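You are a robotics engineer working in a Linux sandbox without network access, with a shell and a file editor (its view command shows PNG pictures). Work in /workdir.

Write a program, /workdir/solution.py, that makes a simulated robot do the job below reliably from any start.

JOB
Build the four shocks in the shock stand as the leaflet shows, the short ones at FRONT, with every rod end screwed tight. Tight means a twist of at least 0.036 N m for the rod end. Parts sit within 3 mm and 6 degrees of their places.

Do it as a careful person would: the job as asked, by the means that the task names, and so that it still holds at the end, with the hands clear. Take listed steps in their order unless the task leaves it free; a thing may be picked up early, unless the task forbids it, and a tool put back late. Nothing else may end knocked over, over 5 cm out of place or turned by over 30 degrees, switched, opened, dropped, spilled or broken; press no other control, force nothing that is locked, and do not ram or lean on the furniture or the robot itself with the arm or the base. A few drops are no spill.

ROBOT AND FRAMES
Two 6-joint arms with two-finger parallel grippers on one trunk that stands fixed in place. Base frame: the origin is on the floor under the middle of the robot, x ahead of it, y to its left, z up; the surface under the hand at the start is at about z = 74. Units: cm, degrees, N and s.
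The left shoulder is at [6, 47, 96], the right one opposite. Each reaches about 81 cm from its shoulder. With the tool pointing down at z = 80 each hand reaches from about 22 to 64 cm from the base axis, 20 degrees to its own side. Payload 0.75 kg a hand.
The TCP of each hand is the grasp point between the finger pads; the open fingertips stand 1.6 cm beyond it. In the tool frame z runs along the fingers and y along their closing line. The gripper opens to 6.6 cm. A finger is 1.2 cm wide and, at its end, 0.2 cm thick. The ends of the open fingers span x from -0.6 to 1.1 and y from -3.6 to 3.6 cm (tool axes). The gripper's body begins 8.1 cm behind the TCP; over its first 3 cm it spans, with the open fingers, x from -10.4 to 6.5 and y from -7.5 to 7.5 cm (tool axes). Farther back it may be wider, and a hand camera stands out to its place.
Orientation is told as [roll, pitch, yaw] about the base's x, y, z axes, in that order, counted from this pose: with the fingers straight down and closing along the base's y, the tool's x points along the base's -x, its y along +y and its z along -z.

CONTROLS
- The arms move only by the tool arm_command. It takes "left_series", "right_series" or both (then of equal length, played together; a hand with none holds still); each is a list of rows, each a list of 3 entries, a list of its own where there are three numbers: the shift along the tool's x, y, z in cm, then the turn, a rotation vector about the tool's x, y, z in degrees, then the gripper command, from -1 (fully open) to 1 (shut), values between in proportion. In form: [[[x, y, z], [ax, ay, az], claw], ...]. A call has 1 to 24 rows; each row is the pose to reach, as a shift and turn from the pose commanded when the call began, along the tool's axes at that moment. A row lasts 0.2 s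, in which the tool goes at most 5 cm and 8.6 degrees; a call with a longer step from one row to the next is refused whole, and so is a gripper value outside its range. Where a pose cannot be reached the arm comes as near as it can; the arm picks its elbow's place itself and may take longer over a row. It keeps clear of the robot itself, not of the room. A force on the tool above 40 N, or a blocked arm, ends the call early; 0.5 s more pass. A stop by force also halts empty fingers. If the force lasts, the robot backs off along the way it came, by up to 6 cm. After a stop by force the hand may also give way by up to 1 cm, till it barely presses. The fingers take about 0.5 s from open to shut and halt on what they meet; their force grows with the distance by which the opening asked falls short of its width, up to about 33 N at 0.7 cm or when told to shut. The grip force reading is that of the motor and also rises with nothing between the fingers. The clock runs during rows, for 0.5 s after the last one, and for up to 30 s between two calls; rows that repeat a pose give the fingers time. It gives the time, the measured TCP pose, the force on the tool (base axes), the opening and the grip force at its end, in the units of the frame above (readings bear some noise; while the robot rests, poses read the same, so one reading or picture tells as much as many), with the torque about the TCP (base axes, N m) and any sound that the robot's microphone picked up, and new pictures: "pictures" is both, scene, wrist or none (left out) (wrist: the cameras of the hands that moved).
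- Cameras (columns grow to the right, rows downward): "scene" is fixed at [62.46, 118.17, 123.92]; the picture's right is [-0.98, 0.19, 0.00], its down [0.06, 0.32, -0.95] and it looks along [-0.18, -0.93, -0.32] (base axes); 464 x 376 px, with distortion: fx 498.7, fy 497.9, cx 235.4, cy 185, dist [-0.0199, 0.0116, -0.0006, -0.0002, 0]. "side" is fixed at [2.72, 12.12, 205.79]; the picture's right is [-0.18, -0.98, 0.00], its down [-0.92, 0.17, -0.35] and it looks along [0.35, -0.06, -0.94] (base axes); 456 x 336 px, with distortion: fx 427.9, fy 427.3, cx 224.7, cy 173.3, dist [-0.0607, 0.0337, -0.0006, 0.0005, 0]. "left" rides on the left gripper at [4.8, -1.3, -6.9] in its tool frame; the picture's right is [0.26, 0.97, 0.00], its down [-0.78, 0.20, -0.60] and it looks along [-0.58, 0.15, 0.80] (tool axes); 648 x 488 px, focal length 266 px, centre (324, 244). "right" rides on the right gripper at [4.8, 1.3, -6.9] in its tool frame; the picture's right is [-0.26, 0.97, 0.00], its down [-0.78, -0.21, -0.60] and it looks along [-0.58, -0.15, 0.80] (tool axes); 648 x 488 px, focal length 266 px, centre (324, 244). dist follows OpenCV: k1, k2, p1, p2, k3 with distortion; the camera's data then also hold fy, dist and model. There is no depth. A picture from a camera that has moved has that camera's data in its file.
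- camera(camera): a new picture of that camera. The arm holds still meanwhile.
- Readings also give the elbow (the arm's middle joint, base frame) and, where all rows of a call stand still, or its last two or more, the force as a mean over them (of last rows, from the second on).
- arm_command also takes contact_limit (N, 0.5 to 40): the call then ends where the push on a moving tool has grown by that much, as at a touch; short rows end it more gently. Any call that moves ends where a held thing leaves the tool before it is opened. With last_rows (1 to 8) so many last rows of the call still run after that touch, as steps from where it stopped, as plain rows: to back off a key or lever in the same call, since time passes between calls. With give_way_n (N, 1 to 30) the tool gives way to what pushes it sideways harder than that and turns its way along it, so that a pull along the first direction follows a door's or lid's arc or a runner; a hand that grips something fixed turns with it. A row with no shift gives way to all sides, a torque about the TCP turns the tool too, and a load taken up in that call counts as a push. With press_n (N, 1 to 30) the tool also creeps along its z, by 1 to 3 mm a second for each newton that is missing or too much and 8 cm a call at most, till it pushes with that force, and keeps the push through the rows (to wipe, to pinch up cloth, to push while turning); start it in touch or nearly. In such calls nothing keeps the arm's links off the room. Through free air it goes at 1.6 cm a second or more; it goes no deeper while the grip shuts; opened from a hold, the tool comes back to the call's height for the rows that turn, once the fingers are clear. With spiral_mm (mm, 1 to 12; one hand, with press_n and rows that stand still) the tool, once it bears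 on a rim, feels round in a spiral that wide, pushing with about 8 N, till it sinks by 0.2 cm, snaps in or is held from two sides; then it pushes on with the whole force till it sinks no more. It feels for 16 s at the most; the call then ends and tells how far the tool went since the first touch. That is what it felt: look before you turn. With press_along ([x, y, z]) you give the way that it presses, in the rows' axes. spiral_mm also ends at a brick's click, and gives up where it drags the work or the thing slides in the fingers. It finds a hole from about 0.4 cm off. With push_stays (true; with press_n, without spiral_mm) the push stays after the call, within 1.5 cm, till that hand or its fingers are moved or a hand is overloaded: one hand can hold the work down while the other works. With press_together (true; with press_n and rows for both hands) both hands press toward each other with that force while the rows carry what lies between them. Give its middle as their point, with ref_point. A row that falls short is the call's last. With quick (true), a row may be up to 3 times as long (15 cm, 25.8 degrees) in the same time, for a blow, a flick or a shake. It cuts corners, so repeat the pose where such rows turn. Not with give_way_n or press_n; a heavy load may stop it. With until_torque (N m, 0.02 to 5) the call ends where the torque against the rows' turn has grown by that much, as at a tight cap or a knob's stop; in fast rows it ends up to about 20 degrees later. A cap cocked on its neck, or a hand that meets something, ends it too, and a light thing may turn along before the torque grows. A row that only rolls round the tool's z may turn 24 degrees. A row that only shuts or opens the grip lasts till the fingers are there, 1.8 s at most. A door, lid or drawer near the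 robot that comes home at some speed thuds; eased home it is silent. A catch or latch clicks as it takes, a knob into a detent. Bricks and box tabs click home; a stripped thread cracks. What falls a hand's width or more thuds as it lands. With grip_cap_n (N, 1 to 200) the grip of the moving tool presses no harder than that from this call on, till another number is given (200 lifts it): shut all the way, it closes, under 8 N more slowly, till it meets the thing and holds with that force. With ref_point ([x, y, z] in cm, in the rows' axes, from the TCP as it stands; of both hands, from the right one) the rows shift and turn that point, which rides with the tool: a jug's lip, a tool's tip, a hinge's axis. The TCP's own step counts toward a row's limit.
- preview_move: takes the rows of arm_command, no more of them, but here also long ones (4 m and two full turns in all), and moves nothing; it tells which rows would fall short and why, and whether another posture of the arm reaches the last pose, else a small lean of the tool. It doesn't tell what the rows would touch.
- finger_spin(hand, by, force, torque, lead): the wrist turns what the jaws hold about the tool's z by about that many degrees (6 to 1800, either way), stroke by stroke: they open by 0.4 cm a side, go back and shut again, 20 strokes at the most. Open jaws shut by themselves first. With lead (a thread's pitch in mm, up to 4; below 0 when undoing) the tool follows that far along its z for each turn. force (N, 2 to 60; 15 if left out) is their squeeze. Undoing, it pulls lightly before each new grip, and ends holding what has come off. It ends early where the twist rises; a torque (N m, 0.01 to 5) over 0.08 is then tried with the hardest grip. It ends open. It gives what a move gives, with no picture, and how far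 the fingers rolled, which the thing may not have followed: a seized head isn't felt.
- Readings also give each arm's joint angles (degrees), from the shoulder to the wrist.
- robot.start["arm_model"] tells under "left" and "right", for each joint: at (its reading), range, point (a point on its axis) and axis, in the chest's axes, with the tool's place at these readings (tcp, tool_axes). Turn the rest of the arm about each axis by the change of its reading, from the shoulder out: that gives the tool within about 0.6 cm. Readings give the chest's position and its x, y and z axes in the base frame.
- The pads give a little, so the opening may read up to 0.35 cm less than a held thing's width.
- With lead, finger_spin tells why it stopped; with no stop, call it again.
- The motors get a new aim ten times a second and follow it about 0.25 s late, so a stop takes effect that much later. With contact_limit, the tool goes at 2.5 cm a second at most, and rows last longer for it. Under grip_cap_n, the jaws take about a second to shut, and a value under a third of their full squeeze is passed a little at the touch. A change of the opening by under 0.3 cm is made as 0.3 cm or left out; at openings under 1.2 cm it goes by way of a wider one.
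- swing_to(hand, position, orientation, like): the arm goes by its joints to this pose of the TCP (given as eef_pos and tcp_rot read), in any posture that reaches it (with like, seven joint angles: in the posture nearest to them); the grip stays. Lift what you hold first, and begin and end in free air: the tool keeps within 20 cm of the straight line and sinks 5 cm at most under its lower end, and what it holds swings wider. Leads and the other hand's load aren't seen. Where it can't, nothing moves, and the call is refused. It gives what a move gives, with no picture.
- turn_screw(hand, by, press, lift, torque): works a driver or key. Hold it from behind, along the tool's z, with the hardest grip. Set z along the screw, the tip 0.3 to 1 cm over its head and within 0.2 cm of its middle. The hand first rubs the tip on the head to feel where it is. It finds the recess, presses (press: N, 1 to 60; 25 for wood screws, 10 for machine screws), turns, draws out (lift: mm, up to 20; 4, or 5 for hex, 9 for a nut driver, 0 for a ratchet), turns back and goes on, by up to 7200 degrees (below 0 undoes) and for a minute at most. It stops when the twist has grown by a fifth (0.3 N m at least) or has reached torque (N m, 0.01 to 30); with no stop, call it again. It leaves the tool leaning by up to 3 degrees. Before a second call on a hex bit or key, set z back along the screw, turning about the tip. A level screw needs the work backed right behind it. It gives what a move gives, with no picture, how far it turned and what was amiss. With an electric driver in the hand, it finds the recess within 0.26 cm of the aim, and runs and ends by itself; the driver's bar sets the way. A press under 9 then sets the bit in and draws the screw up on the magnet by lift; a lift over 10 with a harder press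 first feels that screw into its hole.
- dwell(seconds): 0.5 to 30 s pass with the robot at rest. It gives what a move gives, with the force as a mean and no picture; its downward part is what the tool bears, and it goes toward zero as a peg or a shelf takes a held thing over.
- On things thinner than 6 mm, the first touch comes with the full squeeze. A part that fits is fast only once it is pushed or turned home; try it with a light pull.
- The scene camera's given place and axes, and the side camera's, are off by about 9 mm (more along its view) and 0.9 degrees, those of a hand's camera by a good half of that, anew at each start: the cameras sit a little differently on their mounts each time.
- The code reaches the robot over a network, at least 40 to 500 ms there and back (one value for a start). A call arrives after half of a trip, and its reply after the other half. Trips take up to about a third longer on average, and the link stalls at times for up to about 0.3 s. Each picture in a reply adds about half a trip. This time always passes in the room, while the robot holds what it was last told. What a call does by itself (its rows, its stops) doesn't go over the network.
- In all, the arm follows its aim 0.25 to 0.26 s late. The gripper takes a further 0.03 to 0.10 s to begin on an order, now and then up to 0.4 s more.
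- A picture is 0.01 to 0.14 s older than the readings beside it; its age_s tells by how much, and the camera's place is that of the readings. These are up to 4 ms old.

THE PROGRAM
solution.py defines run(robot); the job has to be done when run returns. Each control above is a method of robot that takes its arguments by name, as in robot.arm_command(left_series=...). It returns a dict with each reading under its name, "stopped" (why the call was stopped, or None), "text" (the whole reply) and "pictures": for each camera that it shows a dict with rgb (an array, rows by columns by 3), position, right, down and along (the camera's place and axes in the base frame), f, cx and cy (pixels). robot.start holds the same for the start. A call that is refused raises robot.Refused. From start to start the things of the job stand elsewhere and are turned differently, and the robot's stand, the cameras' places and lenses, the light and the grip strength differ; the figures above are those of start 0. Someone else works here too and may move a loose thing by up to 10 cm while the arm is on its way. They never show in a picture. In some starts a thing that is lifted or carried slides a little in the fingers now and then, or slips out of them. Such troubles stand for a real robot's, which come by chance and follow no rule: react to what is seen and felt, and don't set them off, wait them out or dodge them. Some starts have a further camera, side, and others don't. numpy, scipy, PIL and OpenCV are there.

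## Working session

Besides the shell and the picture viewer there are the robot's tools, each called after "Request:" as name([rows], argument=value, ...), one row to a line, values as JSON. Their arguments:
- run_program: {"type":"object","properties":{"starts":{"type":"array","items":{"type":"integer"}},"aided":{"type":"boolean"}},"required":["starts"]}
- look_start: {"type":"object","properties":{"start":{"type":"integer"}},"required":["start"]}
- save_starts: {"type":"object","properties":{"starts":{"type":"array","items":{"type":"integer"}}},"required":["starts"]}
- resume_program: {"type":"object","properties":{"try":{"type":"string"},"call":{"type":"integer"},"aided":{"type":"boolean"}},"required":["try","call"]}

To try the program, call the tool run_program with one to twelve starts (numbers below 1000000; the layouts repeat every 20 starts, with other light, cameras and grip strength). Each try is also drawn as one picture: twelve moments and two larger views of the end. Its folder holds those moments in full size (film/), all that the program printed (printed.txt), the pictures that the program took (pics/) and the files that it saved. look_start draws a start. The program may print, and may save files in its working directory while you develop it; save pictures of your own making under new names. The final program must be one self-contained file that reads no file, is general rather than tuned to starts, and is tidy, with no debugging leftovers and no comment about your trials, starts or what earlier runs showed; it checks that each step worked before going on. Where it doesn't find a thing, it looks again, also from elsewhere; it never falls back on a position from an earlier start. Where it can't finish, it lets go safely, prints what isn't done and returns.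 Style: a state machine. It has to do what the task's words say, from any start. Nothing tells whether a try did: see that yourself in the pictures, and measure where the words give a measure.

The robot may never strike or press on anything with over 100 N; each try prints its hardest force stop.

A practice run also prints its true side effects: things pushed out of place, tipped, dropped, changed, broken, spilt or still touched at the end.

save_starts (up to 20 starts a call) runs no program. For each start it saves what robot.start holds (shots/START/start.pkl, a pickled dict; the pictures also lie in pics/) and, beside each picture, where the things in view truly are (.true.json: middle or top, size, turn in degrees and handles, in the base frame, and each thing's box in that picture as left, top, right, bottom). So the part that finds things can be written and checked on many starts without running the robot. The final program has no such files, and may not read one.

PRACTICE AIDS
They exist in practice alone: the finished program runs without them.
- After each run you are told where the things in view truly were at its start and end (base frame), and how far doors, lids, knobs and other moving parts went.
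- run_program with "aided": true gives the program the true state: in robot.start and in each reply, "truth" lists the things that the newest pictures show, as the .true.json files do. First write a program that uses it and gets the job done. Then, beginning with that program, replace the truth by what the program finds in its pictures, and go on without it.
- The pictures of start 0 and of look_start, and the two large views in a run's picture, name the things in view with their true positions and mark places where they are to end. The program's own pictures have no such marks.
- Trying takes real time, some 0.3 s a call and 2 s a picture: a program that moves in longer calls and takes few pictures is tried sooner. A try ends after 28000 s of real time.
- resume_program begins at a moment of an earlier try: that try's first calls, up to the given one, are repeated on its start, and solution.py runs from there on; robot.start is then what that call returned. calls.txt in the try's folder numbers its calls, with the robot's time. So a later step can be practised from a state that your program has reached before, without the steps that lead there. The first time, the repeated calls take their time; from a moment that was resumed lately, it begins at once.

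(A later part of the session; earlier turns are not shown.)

```bash
cd /workdir && cat src/70_job*
```

```text
# ---------------------------------------------------------------------------------------------------------------------
# The job
# ---------------------------------------------------------------------------------------------------------------------

# Where to look for the stand, in the base frame, with y toward the hand's own side.
STAND_SEARCH = [(45, 10), (45, -10), (45, 30), (32, 10), (58, 15)]
# Looks over the bench: x, y toward the hand's own side, lean, heading off the arm's plane, roll.
SURVEY = [(-2, 0, 10, 0, 0), (-10, 6, 0, 0, 50), (2, 2, 35, -25, 0), (-12, 8, 15, 0, -60), (-2, 8, 30, 30, 20),
          (-12, 20, 10, 0, 110), (-16, 24, 0, 0, 0), (-12, 36, 5, 0, 40), (2, 24, 10, 0, 0), (6, 34, 15, 0, -30)]
SEARCH_GRID = [(x, y) for x in (-24, -8, 8) for y in (-46, -28, -9, 9, 28, 46)]
# Offsets in x, y and yaw for one try after another at getting a part in.
SEEK = [(0, 0, 0), (0, 0, 0), (0.08, 0, 8), (-0.08, 0, -8), (0, 0.08, -14), (0, -0.08, 14), (0.1, 0.08, -4),
        (-0.1, -0.08, 4), (-0.1, 0.08, 20), (0.1, -0.08, -20)]
SEAT_TORQUE = 0.12
THREAD_PITCH, THREAD_TURNS = 0.07, 8.0
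LIGHT_GRIP = 0.75
SLOT_PLAY = 11.5
MOST_SETBACKS = 40


class Job:
    """The state machine: each state is a method that returns the next state, or None at the end."""

    def __init__(self, robot):
        self.robot = robot
        self.hands = [Hand(robot, "left"), Hand(robot, "right")]
        self.world, self.steps = World(), leaflet_steps()
        self.filled, self.tight = {}, set()
        self.turns, self.tighten_tries = dict.fromkeys(self.steps[-1], 0.0), dict.fromkeys(self.steps[-1], 0)
        self.route = self.strokes = self.yaw = self.level = self.missed_at = None
        self.outlooks, self.searches, self.tries, self.setbacks = [], 0, 0, 0

    def run(self, state):
        while state:
            try:
                state = self.finish() if self.setbacks > MOST_SETBACKS else state()
            except (Trouble, self.robot.Refused) as trouble:
                self.setback(trouble)
                state = self.recover

    def setback(self, reason):
        print("Setback:", reason)
        self.setbacks += 1

    def slack_rod_ends(self):
        """The seats whose rod ends are on and still worth turning."""
        return [seat for seat, tries in self.tighten_tries.items() if seat in self.filled and seat not in self.tight and tries < 4]

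    # Moving and looking

    def planner(self):
        return Planner(self.world, self.hands)

    def other(self, hand):
        return self.hands[hand is self.hands[0]]

    def travel(self, hand, goal, *later):
        """Take a hand to a pose. The other hand is parked if it is in the way there or at the later poses."""
        other, planner = self.other(hand), self.planner()
        hand.regain_aim()
        crowded = min(planner.room(hand, pose, FULL_OPENING, other.solids(), 50.0, True) for pose in (goal, *later)) < 2.5
        path = None if crowded and not other.load else planner.path(hand, goal, other.solids())
        if path is None and not other.parked and not other.load:
            self.park(other)
            path = planner.path(hand, goal, other.solids())
        if path is None:
            raise Trouble("the %s hand has no free way" % hand.side)
        hand.follow_joints(path)

    def park(self, hand):
        if not hand.parked:
            hand.regain_aim()
            path = self.planner().path(hand, hand.calibration.tool(PARKED), self.other(hand).solids())
            if path is None:
                raise Trouble("the %s hand has no free way back" % hand.side)
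            hand.follow_joints(path)
            hand.parked = True

    def look(self, hand):
        other = self.other(hand)
        picture = self.robot.camera(camera=hand.side)["pictures"][hand.side]
        view = View(hand, picture, other.gripper.solids(round(other.opening, 1)).placed(other.pose()))
        view.locate(sum((h.load.kind.solids.placed(h.pose() @ h.held) for h in self.hands if h.load), self.world.parts()))
        return view

    @staticmethod
    def outlook(hand, x, y, lean, heading=0.0, roll=0.0, distance=30.0, lowest=95.0, z=76.0):
        """A high pose from which a hand sees a place, leaning as little more than asked as reach allows; or None."""
        target = np.array([x, y, z])
        for more in range(0, 50, 4):
            R = tool_axes(hand.azimuth(target) + heading, lean + more) @ rot_z(roll)
            short = lowest - hand.looking(target, R, distance).p[2]
            pose = hand.looking(target, R, distance + 1.3 * max(short, 0.0))
            if hand.slack(pose) > 0:
                return pose
        return None

    # States

    def find_stand(self):
        """Fix the bench frame; until then the hands only move high above the table."""
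        self.world.loose = [Part(LONG_DAMPER, Pose(hole, np.eye(3))) for hole in RACK_HOLES]
        for hand, side in zip(self.hands[::-1], (-1, 1)):
            other = self.other(hand)
            other.regain_aim()
            other.follow_joints(other.joint_path(other.q, PARKED))
            other.parked = True
            for target in [None] + STAND_SEARCH:
                pose = target and self.outlook(hand, target[0], side * target[1], 15, 20 * side, distance=36, lowest=99)
                if pose:
                    hand.regain_aim()
                    hand.follow_joints(hand.joint_path(hand.q, hand.joints(pose)))
                if self._makes_out_stand(hand):
                    other.calibration.guess_bench(*hand.calibration.stand())
                    return self.survey
        self.setback("the shock stand was not found")
        return None

    def _makes_out_stand(self, hand):
        picture = self.robot.camera(camera=hand.side)["pictures"][hand.side]
        rough = View(hand, picture).rough_stand()
        for flip in (0, 180) if rough else ():
            hand.calibration.guess_bench(rough[0], rough[1] + flip)
            if View(hand, picture).locate(self.world.parts()):
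                return True
        hand.calibration.guess_bench(np.zeros(2), 0.0)
        return False

    def survey(self):
        """Each hand looks over its half of the bench, which also calibrates its arm."""
        views = []
        for hand in sorted(self.hands, key=lambda hand: hand.parked):
            self.park(self.other(hand))
            side = np.sign(hand.calibration.shoulder()[1])
            for x, y, lean, heading, roll in SURVEY:
                pose = self.outlook(hand, x, side * y, lean, side * heading, side * roll)
                if pose:
                    self.travel(hand, pose)
                    views.append(self.look(hand))
        self.world.take_in_survey([view for view in views if view.located])
        return self.choose

    def choose(self):
        """The next part of the leaflet's first unfinished step."""
        if self.slack_rod_ends():
            return self.run_down
        for step in self.steps:
            seats = [seat for seat in step if seat not in self.filled]
            if seats:
                self.route, self.tries = self.planner().next_route(seats), 0
                return self.approach if self.route else self.search
        return self.finish

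    def search(self):
        """Take another look, first where a part went missing, then all over the table."""
        if not self.outlooks:
            self.searches += 1
            if self.searches > 3:
                return self.finish
            near = [] if self.missed_at is None else [tuple(self.missed_at[:2])] * 2
            grid = sorted(SEARCH_GRID, key=lambda xy: norm(np.subtract(xy, near[0] if near else 0)))
            self.outlooks = [(xy, 70 * ((self.searches + k) % 3 - 1)) for k, xy in enumerate(near + grid)]
        xy, roll = self.outlooks.pop(0)
        hand = min(self.hands, key=lambda hand: norm(hand.calibration.shoulder()[:2] - xy))
        pose = self.outlook(hand, *xy, 5, roll=roll, distance=25, lowest=92) or self.outlook(hand, *xy, 5)
        if pose:
            hand.want_opening(FULL_OPENING)
            self.travel(hand, pose)
            self.world.take_in(self.look(hand))
        return self.choose

    def approach(self):
        """Hover by the part and see exactly where it is now."""
        route = self.route
        hand, part, planned = route.hand, route.part, route.pose
        hand.want_opening(route.opening)
        self.travel(hand, backed_off(planned), planned)
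        view = self.look(hand)
        self.world.take_in(view)
        if part not in self.world.loose or not self.world.examine(part, view):
            self.setback("a %s is not where it was" % part.kind.name)
            part.failures += 1
            self.missed_at = part.middle()
            return self.choose
        _, route.pose, route.opening = self.planner().pick(hand, part, route.grip, heading_of(planned))
        if route.pose is None:
            self.setback("a %s cannot be taken as planned" % part.kind.name)
            return self.choose
        change = route.pose.minus(planned)
        if norm(change[:3]) < 2.5 and norm(change[3:]) < 25:
            return self.pick
        self.setbacks += 0.2
        return self.approach

    def pick(self):
        route = self.route
        hand, part = route.hand, route.part
        point, above = route.grip.tool.into(UP * route.grip.tip), route.pose.shifted(0.9 * UP)
        hand.want_opening(route.opening)
        hand.follow(hand.pose().line_to(route.pose.shifted(3.2 * UP), 1.5) + route.pose.shifted(3.2 * UP).line_to(above, 0.8))
        hand.settle(above, point, sideways=0.1, upright=0.3, tries=3)
        hand.settle(route.pose, point, sideways=0.15, upright=0.1, tries=3)
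        hand.set_opening(0.0)
        held = hand.pose().inverse() @ min(part.frames(), key=lambda frame: frame.R[:, 2] @ route.pose.R[:, 2])
        held.p[1] -= held.out_of(UP * route.grip.tip)[1]
        if not self._grips(hand):
            self.setback("the fingers missed a %s" % part.kind.name)
            part.failures += 1
            hand.mishaps.append(route.pose)
            self._let_go(hand, route.opening, 4.0)
            return self.choose
        self.world.loose.remove(part)
        hand.load, hand.held = part, held
        self.outlooks, self.searches = [], 0
        hand.straight(hand.pose().shifted(3.0 * UP), 0.8)
        return self.carry

    def _grips(self, hand):
        width = self.route.grip.width
        return (0.7 * width - 0.15 if width > 2 else 0.12) < hand.opening < max(width, 1.1) + 0.3

    def _let_go(self, hand, opening, rise):
        hand.load = None
        hand.set_opening(opening)
        hand.straight(self.planner().raised(hand, hand.pose(), hand.pose().p[2] + rise), 1.0)

    def carry(self):
        """Bring the part over its seat, and see with both cameras how it sits in the fingers."""
        route = self.route
        hand, seat, observer = route.hand, route.seat, self.other(route.hand)
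        for look in range(4):
            planner, there = self.planner(), look + self.tries > 0
            choices = [seat.yaws] if seat.yaws and there else [[self.yaw], None] if there else [None]
            plans = [planner.place(hand, hand.load, hand.held, route.grip.width, seat, yaws) for yaws in choices]
            if plans[-1][0] >= NO_WAY:
                return self.put_aside
            _, self.yaw, self.level = next(plan for plan in plans if plan[0] < NO_WAY)
            hover, low = (seat.at(z, self.yaw) @ hand.held.inverse() for z in (seat.clear, self.level))
            change = hover.minus(hand.pose())
            if look and norm(change[:3]) < 1.2 and norm(change[3:]) < 7:
                break
            if there and norm(change[3:]) < 60:
                hand.straight(hover, 1.0)
            else:
                self.travel(hand, hover, low)
            views, path = [self.look(hand)], planner.watch(observer, hand, low)
            if path:
                observer.want_opening(FULL_OPENING)
                observer.regain_aim()
                observer.follow_joints(path)
            if path is not None:
                views.append(self.look(observer))
            if not (self._grips(hand) and self._measure_load(hand, views)):
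                return self.lose
        return self.insert

    def _measure_load(self, hand, views):
        tool, cover = hand.pose(), self.world.cover()
        part = Part(hand.load.kind, tool @ hand.held, IN_HAND)
        centred = part.kind is CUP and centre_on_bore(part, views, heading_of(tool))
        if not centred:
            part.fit(views, cover, heading_of(tool))
        if part.kind in DAMPERS and len(views) > 1:
            spins = np.arange(0, 180, 3)
            part.pose = Pose(part.pose.p, part.pose.R @ rot_z(bearing(part.pose.R.T @ tool.R[:, 1]) - 90))
            self.route.misfits = self.route.misfits * 0.7 + eye_misfits(part, views[1], spins)
            part.pose = Pose(part.pose.p, part.pose.R @ rot_z(spins[self.route.misfits.argmin()]))
        hand.held = tool.inverse() @ part.pose
        return centred or part.borne_out(views, cover) > 0.3

    def insert(self):
        """Lower the part in short pushes for as long as the readings show it going in."""
        hand, seat = self.route.hand, self.route.seat
        dx, dy, spin = SEEK[self.tries]
        tool, foot = hand.held.inverse(), hand.held.p

        def at(z):
            return seat.at(z, self.yaw + spin * bool(seat.yaws)).shifted([dx, dy, 0]) @ tool

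        def height():
            return hand.pose().out_of(foot)[2]

        above = at(seat.entry + 0.45)
        if norm(above.minus(hand.pose()) * [1, 1, 1, 0.3, 0.3, 0.3]) > 1.3:
            hand.straight(above, 0.8)
        hand.settle(above, foot, sideways=seat.play, upright=0.25)
        z, before = seat.entry, np.inf
        while z < before - 0.25 and (z > self.level + 0.2 or before == np.inf):
            hand.creep(at(max(z - 1.3, self.level - seat.push)), foot, rows=4)
            z, before = height(), z
        if z < self.level + 0.4 and self._has_caught(hand, seat) if seat in self.turns else z < self.level + 0.2:
            return self.release
        self.tries += 1
        hand.straight(at(seat.clear), 0.8)
        if self.tries < len(SEEK):
            return self.carry
        self.setback("a %s will not go in" % seat.kind.name)
        return self.put_aside

    def _has_caught(self, hand, seat):
        """Whether a rod end has taken hold of its rod: then a light pull lifts the whole shock a little."""
        observer, pressed, lift = self.other(hand), hand.pose(), 0.0
        before = self.look(observer)
        for pull in (0.6, 0.75, 0.9, 1.1):
            if lift < 0.35:
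                hand.creep(pressed.shifted(pull * UP), hand.held.p, rows=2)
                lift = hand.pose().p[2] - pressed.p[2]
        rise = self.world.rise_on(seat, before, self.look(observer))
        if rise is not None and rise < lift / 3:
            return False
        hand.creep(pressed.shifted(-0.3 * UP), hand.held.p, rows=3)
        return True

    def release(self):
        hand, seat = self.route.hand, self.route.seat
        tip = hand.pose().out_of(PAD)[:, 2].min()
        self._let_go(hand, self.route.grip.width + 1.0, max(2.5, seat.clear - tip))
        return self.check

    def _inspect(self, hand, seat, yaws, highest):
        """The part on a seat, as the pictures have it. Unless it is plainly low enough, look from more sides."""
        views = [self.look(looker) for looker in self.hands if not looker.parked]
        for heading in (0, 35, -35, None):
            seen = self.world.seen_on(seat, yaws, views)
            if heading is None or seen.support > 0.45 and seen.pose.p[2] < highest:
                return seen
            pose = self.outlook(hand, *seat.xy, 30, heading, distance=20, lowest=92, z=seat.seated + seat.kind.height / 2)
            if pose:
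                hand.want_opening(FULL_OPENING)
                self.travel(hand, pose)
                views.append(self.look(hand))

    def check(self):
        """See whether the part sits where it should."""
        hand, seat, part = self.route.hand, self.route.seat, self.route.part
        highest = seat.seated + (0.75 if seat.kind is ROD_END else 0.3)
        seen = self._inspect(hand, seat, [self.yaw], highest)
        if seen.support < 0.3:
            self.setback("a %s did not stay in its place" % seat.kind.name)
            self.missed_at = seen.middle()
        elif seat.name and seen.pose.p[2] < highest:
            part.pose = seat.at(seat.seated, self.yaw)
            self.world.mounted.append(part)
            self.filled[seat] = part
        else:
            if seat.name:
                self.setback("a %s sits too high" % seat.kind.name)
            part.pose, part.spread, part.support = seen.pose, IN_HOLE if seat.kind in DAMPERS else RESTING, 2.0
            part.failures += 0.3
            self.world.loose.append(part)
        return self.choose

    def put_aside(self):
        """Stand the part somewhere free, to be taken again with another grip."""
        route, planner = self.route, self.planner()
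        hand = route.hand
        route.part.failures += 1
        rests = [rest for rest in planner.rests(hand.load) if norm(rest.xy - route.seat.xy) > 0.1]
        for rest in sorted(rests, key=lambda rest: norm(rest.xy - hand.pose().p[:2])):
            if planner.place(hand, hand.load, hand.held, route.grip.width, rest)[1] is not None:
                route.seat, self.tries = rest, 0
                return self.carry
        raise Trouble("there is no place to put a %s down" % hand.load.kind.name)

    def lose(self):
        hand = self.route.hand
        self.setback("a %s slipped from the fingers" % hand.load.kind.name)
        self.missed_at = hand.pose().p
        hand.load = None
        hand.set_opening(FULL_OPENING / 2)
        return self.choose

    def run_down(self):
        """Spin a rod end down its thread in brisk strokes, with a grip so light that it slips at the thread's end."""
        seat = self.slack_rod_ends()[0]
        self.tighten_tries[seat] += 1
        strokes = self.strokes = self.planner().strokes(self.filled[seat], seat)
        hand, first, last = strokes.hand, strokes.first, strokes.last
        hand.want_opening(SWING_OPENING)
        self.travel(hand, strokes.at(first, 3.5), *[strokes.at(heading) for heading in np.linspace(first, last, 5)])
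        hand.straight(strokes.at(first), 0.8)
        poses, openings = [], []
        while self.turns[seat] < THREAD_TURNS:
            rise = THREAD_PITCH * (THREAD_TURNS - self.turns[seat]) / 2
            for start, end, opening in ((first, last, LIGHT_GRIP), (last, first, SWING_OPENING)):
                swing = strokes.swing(start, end, strokes.step, rise)
                poses += swing + swing[-1:]
                openings += [opening] * (len(swing) + 1)
            self.turns[seat] += (first - last) / 360
        if poses:
            hand.follow(poses, openings=openings, quick=True)
        return self.tighten

    def tighten(self):
        """Turn on slowly with a full grip. The rod end is tight once the twist has stopped the hand twice running."""
        strokes, stops, turned = self.strokes, 0, 0.0
        hand, seat, first = strokes.hand, strokes.seat, strokes.first
        while True:
            hand.settle(strokes.at(first), strokes.point, sideways=0.2, upright=0.3, tries=2)
            hand.want_opening(0.0)
            stopped = hand.follow(strokes.swing(first, strokes.last, 7.6), until_torque=SEAT_TORQUE)
            advance = wrap(first - heading_of(hand.pose()) - 150) + 150
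            turned += advance / 360
            stops = (stops + 1 if advance < 45 else 1) if stopped else 0
            gone = hand.opening < 0.4
            if stops == 2 or gone or turned > THREAD_TURNS:
                break
            hand.want_opening(SWING_OPENING)
            hand.follow(strokes.swing(first - advance, first, strokes.step), quick=True)
        if stopped:
            # The twist has turned the damper to one side of its slot.
            hand.follow(strokes.swing(first - advance, first - advance + SLOT_PLAY, 4.0))
        self._let_go(hand, SWING_OPENING + 0.6, 3.5)
        seen = self._inspect(hand, seat, range(0, 180, 30), seat.seated + 0.1)
        if gone and seen.support < 0.3:
            self.setback(seat.name + " has come off")
            self.world.mounted.remove(self.filled.pop(seat))
            self.missed_at, self.turns[seat] = seen.middle(), 0.0
        elif stops == 2 and seen.pose.p[2] < seat.seated + 0.1:
            self.tight.add(seat)
        else:
            self.setback(seat.name + " does not get tight")
        return self.choose

    def recover(self):
        """After a stop or a refusal, go on with what a hand still holds, or else lift the hands clear."""
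        for hand in self.hands:
            if hand.load:
                self.tries = 0
                return self.carry if self._grips(hand) else self.lose
        for hand in self.hands:
            if not hand.parked and hand.pose().p[2] < 92:
                self._let_go(hand, min(hand.opening + 1.0, FULL_OPENING), 4.0)
        return self.choose if self.world.views else self.survey

    def finish(self):
        for hand in self.hands:
            try:
                self.park(hand)
            except (Trouble, self.robot.Refused) as trouble:
                print("The %s hand stays where it is: %s" % (hand.side, trouble))
        undone = [seat.name + " is not in place" for step in self.steps for seat in step if seat not in self.filled]
        undone += [seat.name + " is not tight" for seat in self.steps[-1] if seat in self.filled and seat not in self.tight]
        print("Not done: " + "; ".join(undone) if undone else "All four shocks are built and their rod ends are tight.")


def run(robot):
    job = Job(robot)
    job.run(job.find_stand)
```

```bash
cd /workdir && cat src/10_core.py
```

```text
from copy import copy
from functools import cached_property, lru_cache
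from itertools import product

import cv2
import numpy as np
from scipy.optimize import linear_sum_assignment
from scipy.spatial import ConvexHull

cv2.setNumThreads(1)

# Lengths are in cm and angles in degrees. The bench frame has its origin under the middle of the row of sockets,
# y along the row toward FRONT, x away from the lettering, and z as in the base frame.
UP = np.array([0.0, 0.0, 1.0])
TABLE_Z = 74.0
BOARD = np.array([[-16.0, -32.0, TABLE_Z], [9.96, 32.0, 74.9]])
PLATE = np.array([[-4.16, -10.29, 74.9], [2.9, 10.29, 75.95]])
BLOCK = np.array([[-2.0, -9.61, 75.95], [2.01, 9.61, 77.32]])
RACK = np.array([[4.7, 10.55, 74.9], [8.3, 30.95, 76.55]])
RACK_HOLES = [np.array([6.5, 12.5 + 5.5 * k, 75.25]) for k in range(4)]
WALL_Y = -56.0
SOCKET_Y = (7.2, 2.4, -2.4, -7.2)
RING_IN, RING_OUT, RING_Z = 1.225, 1.665, 78.04


class Trouble(Exception):
    """A step did not come off; the state machine decides how to go on."""


# ---------------------------------------------------------------------------------------------------------------------
# Geometry
# ---------------------------------------------------------------------------------------------------------------------

def norm(v, **kw):
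    return np.linalg.norm(v, **kw)


def unit(v):
    return np.asarray(v, float) / max(norm(v), 1e-12)


def wrap(angle, period=360.0):
    return (angle + period / 2) % period - period / 2


def bearing(v):
    return np.degrees(np.arctan2(v[1], v[0]))


def between(a, b):
    return np.degrees(np.arccos(np.clip(unit(a) @ unit(b), -1, 1)))


def turn(v):
    """Rotation matrix of a rotation vector."""
    return cv2.Rodrigues(np.radians(np.asarray(v, float)))[0]


def turn_of(R):
    """Rotation vector of a rotation matrix."""
    v = np.array([R[2, 1] - R[1, 2], R[0, 2] - R[2, 0], R[1, 0] - R[0, 1]]) / 2
    s, c = norm(v), (np.trace(R) - 1) / 2
    if c < -0.99:
        return np.degrees(cv2.Rodrigues(R)[0].ravel())
    return np.degrees(v * (np.arctan2(s, c) / s if s > 1e-9 else 1.0))


def turn_onto(a, b):
    """The least rotation that takes direction a to direction b."""
    axis = np.cross(a, b)
    return turn(unit(axis if norm(axis) > 1e-9 else across(a)[0]) * between(a, b))


def across(axis):
    """Two unit vectors square to the axis and to each other."""
    u = unit(np.cross(axis, UP if abs(axis[2]) < 0.9 else [0.0, 1.0, 0.0]))
    return u, np.cross(axis, u)


def rot_y(angle):
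    c, s = np.cos(np.radians(angle)), np.sin(np.radians(angle))
    return np.array([[c, 0, s], [0, 1, 0], [-s, 0, c]])


def rot_z(angle):
    c, s = np.cos(np.radians(angle)), np.sin(np.radians(angle))
    return np.array([[c, -s, 0], [s, c, 0], [0, 0, 1]])


def squared_up(M):
    u, _, v = np.linalg.svd(M)
    return u @ v


def tool_axes(heading, lean):
    """Fingers down with a level closing line. The camera looks toward the heading; the fingers lean that way."""
    return rot_z(heading) @ rot_y(180.0 - lean)


class Pose:
    """A rigid frame: origin p and axes R (as columns)."""

    def __init__(self, p, R):
        self.p, self.R = np.array(p, float), R

    def __matmul__(self, other):
        return Pose(self.p + self.R @ other.p, self.R @ other.R)

    def inverse(self):
        return Pose(-self.R.T @ self.p, self.R.T)

    def out_of(self, points):
        return self.p + np.asarray(points) @ self.R.T

    def into(self, points):
        return (np.asarray(points) - self.p) @ self.R

    def shifted(self, shift):
        return Pose(self.p + shift, self.R)

    def nudged(self, d):
        return Pose(self.p + d[:3], turn(d[3:]) @ self.R)

    def minus(self, other):
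        return np.r_[self.p - other.p, turn_of(self.R @ other.R.T)]

    def turned_about(self, point, R):
        return Pose(point + R @ (self.p - point), R @ self.R)

    def line_to(self, goal, step, turn_step=6.0):
        d = goal.minus(self)
        n = int(max(1, np.ceil(norm(d[:3]) / step), np.ceil(norm(d[3:]) / turn_step)))
        return [self.nudged(d * k / n) for k in range(1, n + 1)]


def box(low, high):
    return np.array([[x, y, z] for x in (low[0], high[0]) for y in (low[1], high[1]) for z in (low[2], high[2])], float)


def lathe(profile, sides=24):
    """Points on the circles of a body of revolution about z, given as (z, radius) pairs."""
    t = np.arange(sides) * 2 * np.pi / sides
    return np.vstack([np.c_[r * np.cos(t), r * np.sin(t), np.full(sides, z)] for z, r in profile])


def prism(low, high, radius):
    return lathe([(low, radius * 1.05), (high, radius * 1.05)], 8)


def along_lines(corners, step):
    """Points along a chain of corners."""
    return np.vstack([np.linspace(a, b, int(norm(b - a) / step) + 2) for a, b in zip(corners, corners[1:])])


class Solids:
    """Convex bodies, each with its corners and its faces (outward normal, offset)."""

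    FACES = 10

    def __init__(self, corners=(), faces=None):
        self.corners = list(corners)
        if faces is None:
            faces = [np.resize(np.unique(ConvexHull(c).equations.round(5), axis=0), (self.FACES, 4)) for c in corners]
        self.faces = np.reshape(faces, (-1, self.FACES, 4))

    def __add__(self, other):
        return Solids(self.corners + other.corners, np.vstack([self.faces, other.faces]))

    def placed(self, pose):
        normals = self.faces[..., :3] @ pose.R.T
        offsets = self.faces[..., 3:] - normals @ pose.p[:, None]
        return Solids([pose.out_of(c) for c in self.corners], np.concatenate([normals, offsets], 2))

    @cached_property
    def points(self):
        """The corners, and some points inside."""
        return np.vstack([np.vstack([c, (c[::2] + c.mean(0)) / 2, c.mean(0)]) for c in self.corners])

    def _heights(self, points):
        faces = self.faces.transpose(1, 0, 2).astype(np.float32)
        return faces[..., :3] @ np.asarray(points, np.float32).T + faces[..., 3:]

    def gap(self, points):
        """A lower bound of the distance to the nearest of the points; negative if one lies inside."""
        return float(self._heights(points).max(0).min(initial=50.0))

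    def hide(self, points, eye, grow):
        """For each body, which of the points it hides from the eye."""
        a, b = self._heights(points) - grow, self._heights(eye[None]) - grow
        t = a / np.where(a == b, 1e-9, a - b)
        enter, leave = np.where(a > 0, np.where(b > 0, 2, t), 0).max(0), np.where(b > 0, t, 1).min(0)
        return enter < leave


def ground_at(point):
    """Height of the level surface under a point."""
    for low, high in (BLOCK, PLATE, RACK, BOARD):
        if (low[:2] < point[:2]).all() and (point[:2] < high[:2]).all():
            return high[2]
    return TABLE_Z


STAND = Solids([box(*PLATE), box(*BLOCK), box(*RACK)]
               + [prism(BLOCK[1, 2], RING_Z, RING_OUT) + [0, y, 0] for y in SOCKET_Y])


# ---------------------------------------------------------------------------------------------------------------------
# Arm kinematics and their calibration
# ---------------------------------------------------------------------------------------------------------------------

JOINTS = [0, 1, 3, 4, 5, 6]
TOOL_DOWN = np.diag([-1.0, 1.0, -1.0])


def read_pose(reading, side):
    roll, pitch, yaw = reading[side + "_tcp_rot"]
    return Pose(reading[side + "_eef_pos"], rot_z(yaw) @ rot_y(pitch) @ turn([roll, 0, 0]) @ TOOL_DOWN)


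def given_camera(picture):
    return Pose(picture["position"], squared_up(np.array([picture[k] for k in ("right", "down", "along")]).T))


class Linkage:
    """The arm as its motors read it: waist, shoulder, elbow and a spherical wrist."""

    def __init__(self, model, chest):
        points, at = np.array(model["point"]), model["at"]
        self.sign = np.sign(model["axis"][0][2])
        self.shoulder = points[1] + np.round(chest, 1)
        upper = points[3] - points[1]
        self.upper, self.fore = norm(upper), norm(points[5] - points[3])
        self.tool = norm(model["tcp"] - points[5])
        self.crank = np.degrees(np.arctan2(upper @ rot_z(self.sign * at[0])[:, 0], upper[2])) - at[1]
        self.limits = np.array(model["range"])[JOINTS]

    def elbow(self, q):
        return self.shoulder + rot_z(self.sign * q[0]) @ rot_y(q[1] + self.crank)[:, 2] * self.upper

    def forward(self, q):
        fore = rot_z(self.sign * q[0]) @ rot_y(q[1] + q[2])
        R = fore @ rot_z(self.sign * q[3]) @ rot_y(q[4]) @ rot_z(self.sign * q[5])
        return Pose(self.elbow(q) + fore[:, 2] * self.fore + R[:, 2] * self.tool, R)

    def inverse(self, pose):
        """Joint angles with the elbow up, or None where the wrist is out of reach."""
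        w = pose.p - pose.R[:, 2] * self.tool - self.shoulder
        c = (w @ w - self.upper ** 2 - self.fore ** 2) / (2 * self.upper * self.fore)
        if abs(c) >= 1:
            return None
        bend = np.arccos(c)
        rise = np.arctan2(np.hypot(w[0], w[1]), w[2]) - np.arctan2(self.fore * np.sin(bend), self.upper + self.fore * c)
        waist, shoulder, elbow = bearing(w), np.degrees(rise) - self.crank, np.degrees(bend) + self.crank
        W = (rot_z(waist) @ rot_y(shoulder + elbow)).T @ pose.R
        return np.array([self.sign * waist, shoulder, elbow, self.sign * bearing(W[:2, 2]),
                         np.degrees(np.arccos(np.clip(W[2, 2], -1, 1))), self.sign * bearing([-W[2, 0], W[2, 1]])])

    def refined(self, q, pose, weight):
        """Joint angles that agree best with a coarse reading q and a reading of the tool's pose."""
        here = self.forward(q)
        J = np.array([self.forward(q + d).minus(here) for d in np.eye(6) * 0.01]).T / 0.01 * weight[:, None]
        return q + np.linalg.solve(J.T @ J + np.eye(6), J.T @ (pose.minus(here) * weight))


class Calibration:
    """Where the tool and its camera truly are in the bench frame for given motor angles, learned from pictures.

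    The unknowns: the camera's seat (6), joint offsets (6), the shoulder's place and turn (6) and sag of two joints."""

    SPREAD = np.r_[0.6, 0.4, 0.8, [0.5] * 3, 1.5, 1.0, 1.0, 3.0, 2.5, 3.0, 2.0, 2.0, 0.6, 0.5, 0.5, 3.0, 0.4, 0.4]
    SCATTER = np.diag([0.02] * 3 + [0.04] * 3) ** 2

    def __init__(self, linkage, mount):
        self.linkage, self.mount = linkage, mount
        self.guess_bench(np.zeros(2), 0.0)

    def guess_bench(self, middle, yaw):
        """Start afresh from a rough idea of where the stand is in the base frame."""
        shoulder = self.linkage.shoulder
        self.prior = np.zeros(20)
        self.prior[12:15] = rot_z(-yaw) @ (shoulder - np.r_[middle, 0.0]) - shoulder
        self.prior[17] = -yaw
        self.x, self.cov = self.prior.copy(), np.diag(self.SPREAD ** 2)
        self.fixes = []

    def _offsets(self, q, x):
        upper, fore = np.sin(np.radians([q[1] + self.linkage.crank, q[1] + q[2]]))
        return x[6:12] + np.array([0, x[18] * (upper + 0.6 * fore - 1.2), x[19] * (fore - 0.9), 0, 0, 0])

    def base(self, x=None):
        """The base frame within the bench frame."""
        x = self.x if x is None else x
        R, shoulder = rot_z(x[17]) @ turn([x[15], x[16], 0]), self.linkage.shoulder
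        return Pose(shoulder + x[12:15] - R @ shoulder, R)

    def stand(self):
        """The stand's middle and yaw in the base frame."""
        bench = self.base().inverse()
        return bench.p[:2], bearing(bench.R[:, 0])

    def shoulder(self):
        return self.linkage.shoulder + self.x[12:15]

    def elbow(self, q):
        return self.base().out_of(self.linkage.elbow(q))

    def tool(self, q, x=None):
        x = self.x if x is None else x
        return self.base(x) @ self.linkage.forward(q + self._offsets(q, x))

    def lens(self, x=None):
        """The camera in the tool's frame."""
        x = self.x if x is None else x
        return self.mount.nudged(x[:6])

    def camera(self, q, x=None):
        return self.tool(q, x) @ self.lens(x)

    def joints(self, pose):
        q = self.linkage.inverse(self.base().inverse() @ pose)
        return None if q is None else q - self._offsets(q - self.x[6:12], self.x)

    def _slopes(self, q):
        here = self.camera(q)
        return np.array([self.camera(q, self.x + d).minus(here) for d in np.eye(20) * 0.01]).T / 0.01

    def camera_doubt(self, q):
        J = self._slopes(q)
        return J @ self.cov @ J.T + self.SCATTER

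    def learn(self, q, camera, information):
        """Take in one camera pose measured against the bench."""
        H = information
        self.fixes.append([q, camera, H - H @ np.linalg.solve(H + np.linalg.inv(self.SCATTER), H), self._slopes(q)])
        del self.fixes[20:-40]
        for _ in range(3):
            self._solve(relinearise=len(self.fixes) < 12)

    def _solve(self, relinearise):
        H = np.diag(self.SPREAD ** -2.0)
        g = H @ (self.x - self.prior)
        for fix in self.fixes:
            if relinearise:
                fix[3] = self._slopes(fix[0])
            q, camera, W, J = fix
            r = self.camera(q).minus(camera)
            weight = 1 / (1 + r @ W @ r / 20) if len(self.fixes) > 5 and fix is not self.fixes[-1] else 1.0
            H += weight * J.T @ W @ J
            g += weight * J.T @ W @ r
        self.cov = np.linalg.inv(H)
        self.x = self.x - self.cov @ g
```

```bash
cd /workdir && cat src/20_hand.py src/50_world.py
```

```text
# ---------------------------------------------------------------------------------------------------------------------
# Moving a hand
# ---------------------------------------------------------------------------------------------------------------------

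FULL_OPENING = 6.6
# A finger's cross sections in the tool's frame: z, from x, to x, thickness outward from the pad.
FINGER = [(1.55, -0.3, 0.9, 0.2), (-4.0, -2.1, 2.7, 2.4), (-5.0, -2.1, 3.5, 2.9), (-8.0, -2.1, 2.7, 2.9)]
PAD = along_lines(np.array([[FINGER[k][side], 0, FINGER[k][0]] for k, side in ((1, 1), (0, 1), (0, 2), (1, 2))]), 0.03)
# The finger rail, the body, the camera's bracket and housing, and the wrist.
GRIPPER = [box((-1.7, -7.5, -10.5), (2.7, 7.5, -7.7)), box((-3.9, -2.6, -17.0), (2.7, 2.6, -8.1)),
           box((-10.6, -2.3, -14.0), (-3.9, 2.3, -8.5)), box((-4.0, -4.0, -26.0), (4.0, 4.0, -17.0))]
PARKED = np.array([0.0, -5.0, 100.0, 0.0, 85.0, 0.0])
# Sag and friction of the joints: a constant, and a share for each cm that the hand sinks as the joint turns a degree.
HAND_WEIGHT_AT = np.array([-1.0, 0.0, -10.0])
SAG = np.array([[0, -0.21, 0.19, 0, 0, 0], [0, 1.58, 0.61, 4.5, 2.07, 0]])
DRAG = np.array([[0.26, -0.07, 0.38, 0.14, 0.14, 0.32], [0, 0.92, 0, 0, 0, 0]])


def claw_for(opening):
    return float(np.clip(1 - 2 * opening / FULL_OPENING, -1, 1))


class Gripper:
    """The room that a gripper takes up, in the tool's frame."""

    def __init__(self, lens):
        self.body = Solids(GRIPPER + [box([2.7, lens[1] - 1.2, -10.0], [6.75, lens[1] + 1.4, -6.9])])
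        sections = [np.array([[a, 0, z], [b, 0, z], [b, w, z], [a, w, z]]) for z, a, b, w in FINGER]
        edges = np.vstack([along_lines(np.array(sections)[:, k], 0.7) for k in range(4)])
        self.sides = [(way, Solids([np.vstack(sections[:2]) * [1, way, 1], np.vstack(sections[1:]) * [1, way, 1]]),
                       edges * [1, way, 1]) for way in (-1, 1)]

    def fingers(self, opening):
        return sum((solids.placed(Pose([0, way * opening / 2, 0], np.eye(3))) for way, solids, _ in self.sides), Solids())

    @lru_cache(64)
    def solids(self, opening):
        return self.body + self.fingers(opening)

    @lru_cache(64)
    def points(self, opening):
        """Points along the edges."""
        body = [along_lines(corners[[0, 1, 3, 2, 0, 4, 5, 1, 5, 7, 3, 7, 6, 2, 6, 4]], 1.5) for corners in self.body.corners]
        fingers = [edges + [0, way * opening / 2, 0] for way, _, edges in self.sides]
        return np.unique(np.vstack(body + fingers).round(3), axis=0)


class Hand:
    """One arm, driven through joint angles so that the friction of each joint can be allowed for."""

    def __init__(self, robot, side):
        start = robot.start
        self.robot, self.side = robot, side
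        self.linkage = Linkage(start["arm_model"][side], start["chest position"])
        self.take_reading(start)
        self.aim, self.aim_known = self.linkage.forward(self.q), False
        self.calibration = Calibration(self.linkage, self.aim.inverse() @ given_camera(start["pictures"][side]))
        self.gripper = Gripper(self.calibration.mount.p)
        self.claw = self.claw_sent = -1.0
        self.load = self.held = None
        self.gain = np.ones(3, np.float32)
        self.parked, self.mishaps = False, []

    def take_reading(self, reply):
        coarse = np.array(reply[self.side + "_joint angles"])[JOINTS]
        self.q = self.linkage.refined(coarse, read_pose(reply, self.side), np.array([4.0] * 3 + [1.0] * 3))
        self.opening = reply[self.side + "_opening"]
        self.reply = reply

    def pose(self):
        return self.calibration.tool(self.q)

    def solids(self):
        """The gripper and its load, in the bench frame."""
        pose = self.pose()
        solids = self.gripper.solids(round(self.opening, 1)).placed(pose)
        return solids + self.load.kind.solids.placed(pose @ self.held) if self.load else solids

    def looking(self, target, R, distance, row=115):
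        """The pose with the given axes from which the camera has a target in that row, ahead of the fingers."""
        lens = self.calibration.lens()
        return Pose(target - R @ lens.out_of(unit([0.0, (row - 244) / 266, 1.0]) * distance), R)

    def azimuth(self, point):
        return bearing(point - self.calibration.shoulder())

    def slack(self, pose):
        """Degrees by which the joints stay inside their comfortable ranges at a pose; negative if they do not."""
        q = self.calibration.joints(pose)
        if q is None:
            return -90.0
        limits = self.linkage.limits
        inside = np.minimum(q - limits[:, 0], limits[:, 1] - q) - [4, 2.5, 4, 4, 4, 4]
        return min(inside.min(), (q[2] - self.linkage.crank - 26) / 2, q[4] - 14, 110 - abs(q[3]),
                   3 * (self.calibration.elbow(q)[1] - WALL_Y - 4))

    def joints(self, pose):
        q = self.calibration.joints(pose)
        if q is None:
            raise Trouble("a pose is out of the %s arm's reach" % self.side)
        return q

    def sag_and_drag(self, q):
        """How far the arm's weight pulls each joint off its aim, and how far friction holds it back."""
        heights = np.array([self.linkage.forward(q + d).out_of(HAND_WEIGHT_AT)[2] for d in np.eye(7, 6)])
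        lever = heights[6] - heights[:6]
        return SAG[0] + SAG[1] * lever, DRAG[0] + DRAG[1] * np.abs(lever)

    def send(self, rows, **options):
        """One call with rows of a commanded pose and a gripper command. Returns why it stopped, if it did."""
        back = self.aim.inverse()
        series = [[(back @ pose).p.tolist(), turn_of(back.R @ pose.R).tolist(), claw] for pose, claw in rows]
        self.take_reading(self.robot.arm_command(**{self.side + "_series": series}, **options))
        (self.aim, self.claw_sent), self.parked = rows[-1], False
        stopped = self.reply["stopped"] or ("it is out of reach" if "hand out of reach" in self.reply["text"] else None)
        if stopped:
            self.aim, self.aim_known = self.linkage.forward(self.q - self.sag_and_drag(self.q)[0]), False
        return stopped

    def command(self, aims, claws, **options):
        """Work the fingers, then go through motor angles, with rows put in between where a step is too long."""
        rows, last = [(self.aim, self.claw)] * (self.claw != self.claw_sent), self.aim
        pace = 3 if options.get("quick") else 1
        for q, claw in zip(aims, claws):
            goal = self.linkage.forward(q)
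            rows += [(pose, claw) for pose in last.line_to(goal, 4.8 * pace, 8.4 * pace)]
            last = goal
        calls = (self.send(rows[k:k + 24], **options) for k in range(0, len(rows), 24))
        return next((stopped for stopped in calls if stopped), None)

    def regain_aim(self):
        """Command the present pose absolutely, where the commanded pose is in doubt. Only in free air."""
        if self.aim_known:
            return
        q = self.q - self.sag_and_drag(self.q)[0]
        pose = self.linkage.forward(q)
        R = pose.R @ TOOL_DOWN
        angles = [bearing([R[2, 2], R[2, 1]]), -np.degrees(np.arcsin(R[2, 0])), bearing(R[:2, 0])]
        try:
            reply = self.robot.swing_to(hand=self.side, position=pose.p.tolist(),
                                        orientation=[float(a) for a in angles], like=np.insert(q, 2, 0.0).tolist())
        except self.robot.Refused:
            return
        self.take_reading(reply)
        self.aim, self.aim_known = pose, not reply["stopped"]

    def follow_joints(self, path, openings=(), **options):
        """Go through motor angles, leading each joint by its sag and friction. Openings, if given, go with them."""
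        aims, last, way = [], self.q, np.zeros(6)
        for q in path:
            sag, drag = self.sag_and_drag(q)
            way = np.clip(way + (q - last) / 0.06, -1, 1)
            aims.append(q - sag + way * drag)
            last = q
        aims += [aims[-1], last - sag]
        stopped = self.command(aims, [claw_for(opening) for opening in openings] + [self.claw] * len(aims), **options)
        if stopped and "until_torque" not in options:
            self.mishaps.append(self.calibration.tool(last))
            raise Trouble("the %s arm stopped: %s" % (self.side, stopped))
        if np.abs(self.q - last).max() > 2.0:
            self.aim_known = False
        return stopped

    def follow(self, poses, **options):
        return self.follow_joints([self.joints(pose) for pose in poses], **options)

    def straight(self, goal, step=1.5, **options):
        return self.follow(self.pose().line_to(goal, step), **options)

    def joint_path(self, start, goal):
        """Joint angles from start to goal, slow at both ends."""
        d = self.linkage.forward(goal).minus(self.linkage.forward(start))
        rows = max(np.abs((goal - start) / [4, 4, 6, 7, 7, 8]).max(), norm(d[:3]) / 4.0, norm(d[3:]) / 7.5)
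        t = np.linspace(0, 1, int(np.ceil(rows * 1.2)) + 2)[1:]
        return [start + (goal - start) * (0.6 * k + 0.4 * k * k * (3 - 2 * k)) for k in t]

    def creep(self, goal, point, rows=1, **options):
        """Bring a point of the tool to where it is at the goal pose. Waist and elbow are the coarsest joints
        sideways, so they stay put where a small tilt of the tool makes up for them."""
        def at(q):
            pose = self.calibration.tool(q)
            return Pose(pose.out_of(point), pose.R)

        here, fine, weight = at(self.q), np.eye(6)[[1, 3, 4, 5]], np.array([50.0] * 3 + [1.0] * 3)
        J = np.array([at(self.q + 0.01 * d).minus(here) for d in fine]).T / 0.01
        wanted = Pose(goal.out_of(point), goal.R).minus(here)
        step = np.linalg.lstsq(J * weight[:, None], wanted * weight, rcond=None)[0]
        q = self.q + step @ fine if norm((J @ step - wanted)[3:]) < 1.5 else self.joints(goal)
        self.follow_joints(list(np.linspace(self.q, q, rows + 1)[1:]), **options)

    def settle(self, goal, point, sideways=0.06, upright=0.15, tries=5):
        """Creep until the readings put a point of the tool where it is at the goal pose."""
        for _ in range(tries):
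            here = self.pose()
            miss = goal.out_of(point) - here.out_of(point)
            if norm(miss[:2]) < sideways and abs(miss[2]) < upright and norm(goal.minus(here)[3:]) < 2.0:
                return
            self.creep(goal, point)

    def want_opening(self, opening):
        self.claw = claw_for(opening)

    def set_opening(self, opening):
        self.want_opening(opening)
        self.send([(self.aim, self.claw)])


# ---------------------------------------------------------------------------------------------------------------------
# What is where
# ---------------------------------------------------------------------------------------------------------------------

FLOOR = Solids([box(*BOARD), box((-90, -120, 70), (90, 120, TABLE_Z)), box((-90, -90, 70), (90, WALL_Y, 150))])
# The robot's own trunk, in the base frame.
TRUNK = Solids([np.array([[x, y, z] for x, z in ((-30, 70), (24, 70), (14, 97), (-30, 97)) for y in (-60, 60)], float)])
LEAFLET_WIDTH, LEAFLET_HEIGHT, LEAFLET_SLANT = 44.0, 23.0, 11.0


def tent(foot, low, high):
    """The standing leaflet, whose foot runs along the y axis of a pose."""
    section = ((0, 0), (LEAFLET_SLANT, LEAFLET_HEIGHT), (2.4 * LEAFLET_SLANT, 0))
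    return Solids([foot.out_of([[x, y, z] for x, z in section for y in (low, high)])])


class World:
    """The loose parts, the mounted ones and the leaflet, kept up to date from the pictures."""

    def __init__(self):
        self.loose, self.mounted, self.views = [], [], []
        self.leaflet = tent(Pose([13, 0, TABLE_Z], np.eye(3)), -40, 40)

    def parts(self, *but):
        return sum((part.solids() for part in self.loose + self.mounted if part not in but), Solids())

    def cover(self, *but):
        return STAND + self.parts(*but)

    def views_of(self, part, most=7):
        """The newest picture that has the part in it, and the nearest of the others."""
        middle = part.middle()
        views = [view for view in self.views if view.depth(middle) < 45 and view.shows(middle[None])[0]]
        return views[-1:] + sorted(views[:-1], key=lambda view: norm(view.camera.p - middle))[:most - 1]

    def take_in_survey(self, views):
        self.views, self.loose = views, []
        self._find_leaflet()
        for hole in RACK_HOLES:
            self.search_rack(hole)
        for view in views:
            self.search(view)
        for part in list(self.loose):
            votes = np.array([part.agreement(view, self.cover(part)) for view in self.views_of(part)] + [(0.5, 0.4)])
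            if np.average(votes[:, 1], weights=votes[:, 0]) < 0.45:
                self.loose.remove(part)

    def take_in(self, view):
        """Follow or drop the loose parts that a new picture should show, and add those that are new."""
        self.views.append(view)
        del self.views[24:-16]
        for part in [part for part in self.loose if part.in_picture(view) and view.depth(part.middle()) < 32]:
            cover = self.cover(part)
            seen, share = part.agreement(view, cover)
            if seen > 0.5 and share < 0.6:
                moved = Part(part.kind, part.pose, part.spread)
                moved.fit([view], cover)
                share = moved.agreement(view, cover)[1]
                if share > 0.6:
                    part.pose = moved.pose
                elif share < (0.35 if part.kind.paint else 0.2) and seen > 0.6:
                    self.loose.remove(part)
        self.search(view)
        for hole in RACK_HOLES:
            if self.cover().gap((hole + 4 * UP)[None]) > 0 and view.shows((hole + 4 * UP)[None])[0]:
                self.search_rack(hole, [view])

    def examine(self, part, view):
        """Fit a part to a close picture and to the older ones that agree. Returns whether it is there."""
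        cover = self.cover(part)
        views = [view] + [old for old in self.views_of(part, 4) if old is not view and part.agreement(old, cover)[1] > 0.6]
        spins = range(0, 180, 30) if part.kind is ROD_END else [0]
        trials = [Part(part.kind, Pose(part.pose.p, part.pose.R @ rot_z(spin)), part.spread) for spin in spins]
        for trial in trials:
            trial.fit(views, cover)
        part.pose = max(trials, key=lambda trial: trial.borne_out([view] * 2 + views, cover)).pose
        seen, share = part.agreement(view, cover)
        return seen > 0.15 and share > (0.5 if part.kind.paint else 0.3)

    def rise_on(self, seat, old, new):
        """By how much the shock under a seat has risen from one picture to the next; None if it is out of sight."""
        cover = self.cover(*[part for part in self.mounted if seat.is_under(part)])
        facing = seat.at(0.0, bearing(new.camera.p[:2] - seat.xy))
        coils = lathe([(z, LONG_SPRING.radius) for z in np.arange(SPRING_FOOT, seat.seated - 0.4, 0.08)])
        P = facing.out_of(coils[coils[:, 0] > 0.3])
        P = P[old.shows(P) & new.shows(P) & new.shows(P + UP) & ~cover.hide(P, new.camera.p, 0.2).any(0)]
        if len(P) < 80:
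            return None
        colours = old.sample(old.project(P)[None])
        shifts = product(np.arange(-0.2, 0.21, 0.05), np.arange(-0.1, 1.01, 0.05))
        return min((np.abs(new.sample(new.project(P + facing.R @ [0, y, z])[None]) - colours).mean(), z) for y, z in shifts)[1]

    def seen_on(self, seat, yaws, views):
        """The part that best explains the pictures, at any height on a seat."""
        cover = self.cover(*[part for part in self.mounted if part.kind is seat.kind and seat.is_under(part)])
        heights = np.arange(seat.seated, seat.entry + 0.3, 0.5)
        trials = [Part(seat.kind, seat.at(z, yaw), ON_SEAT) for z in heights for yaw in yaws]
        for trial in trials:
            trial.fit(views, cover)
            trial.support = trial.borne_out(views, cover) - 0.03 * (trial.pose.p[2] - seat.seated)
        return max(trials, key=lambda trial: trial.support)

    def search(self, view):
        """Try every patch of paint that is not well explained as a part; of rivals the better supported one stays."""
        verdicts = [(part, *part.agreement(view, self.cover(part))) for part in self.loose if part.kind not in DAMPERS]
        unsure = [part for part, seen, share in verdicts if seen > 0.3 and share < 0.75]
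        known = view.fingers | view.mask_of(self.cover(*unsure), 0.15)
        for kind in KINDS[2:]:
            for hull in blobs(view, kind.paint, known):
                rivals = [part for part in unsure if part.kind.paint == kind.paint and part in self.loose
                          and overlap(part.silhouette(view), hull) > 0.3]
                cover = self.cover(*rivals)
                found = [part for part in guesses(kind, view, hull) if self._bears_out(part, view, cover)]
                if found:
                    best = max(found, key=lambda part: part.support)
                    if all(self.weigh(part, cover) < best.support for part in rivals):
                        same = next((part for part in rivals if part.kind is kind), best)
                        same.pose, same.spread, same.support = best.pose, best.spread, best.support
                        self.loose = [part for part in self.loose if part not in rivals] + [same]

    def _bears_out(self, part, view, cover):
        if self.leaflet.hide(part.middle()[None], view.camera.p, -0.3).any():
            return False
        part.fit([view], cover)
        seen, share = part.agreement(view, cover)
        if seen < 0.45 or share < 0.5 or cover.gap(part.middle()[None]) < 0 or self.weigh(part, cover) < 0.35:
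            return False
        return part.agreement(view, cover)[1] > 0.6 and (part.spread is RESTING or part.tilt() > 15)

    def weigh(self, part, cover, views=None):
        """Fit a part to its pictures; its support is about the number of those that bear it out."""
        views = views or self.views_of(part)
        part.fit(views, cover)
        votes = [seen * max(0.0, share - 0.4) / 0.6 for seen, share in (part.agreement(view, cover) for view in views)]
        part.support = sum(votes) * (1.0 if part.tilt() < 5 else 0.85)
        return part.support

    def search_rack(self, hole, views=None):
        found = [Part(kind, Pose(hole, rot_z(90)), IN_HOLE) for kind in DAMPERS]
        best = max(found, key=lambda part: self.weigh(part, self.cover(), views) * (1.5 if part.kind.paint else 1.0))
        if best.support > (0.25 if views else 0.5):
            self.loose.append(best)

    def _find_leaflet(self):
        """Its foot is the line on the table behind which every picture is brighter."""
        xs, ys = np.arange(10.5, 32, 0.25), np.arange(-45.0, 45.0)
        grid = np.stack(np.meshgrid(xs, ys, [TABLE_Z]), -1)[:, :, 0]
        votes, count = np.zeros(grid.shape[:2]), np.zeros(grid.shape[:2])
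        for view in self.views:
            seen = (view.shows(grid.reshape(-1, 3)) & (view.depth(grid).ravel() < 50)).reshape(count.shape)
            level = np.log(view.sample(view.project(grid))[..., 0] + 10)
            both = seen[:, 2:] & seen[:, :-2]
            votes[:, 1:-1] += both * np.clip((level[:, 2:] - level[:, :-2] - 0.08) / 0.12, 0, 1)
            count[:, 1:-1] += both
        step = np.pad(votes / np.maximum(count, 1.5), ((0, 0), (1, 1)))
        lines = [(x, yaw) for x in xs for yaw in np.arange(-30, 30.1, 1.0)]
        columns = np.array([(x - xs[0] - ys * np.tan(np.radians(yaw))) / 0.25 + 1.5 for x, yaw in lines])
        along = step[np.arange(len(ys)), np.clip(columns, 0, len(xs) + 1).astype(int)]
        runs = cv2.blur(along ** 2, (int(LEAFLET_WIDTH) - 3, 1), borderType=cv2.BORDER_CONSTANT)
        best, middle = np.unravel_index(runs.argmax(), runs.shape)
        foot = ys[(along[best] > 0.5) & (np.abs(ys - ys[middle]) < LEAFLET_WIDTH / 2 + 2)]
        if len(foot) > 10:
            x, yaw = lines[best]
            low, high = min(foot[0] - 1, foot[-1] - LEAFLET_WIDTH), max(foot[-1] + 1, foot[0] + LEAFLET_WIDTH)
            self.leaflet = tent(Pose([x - 0.15, 0, TABLE_Z], rot_z(yaw)), low, high)
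```

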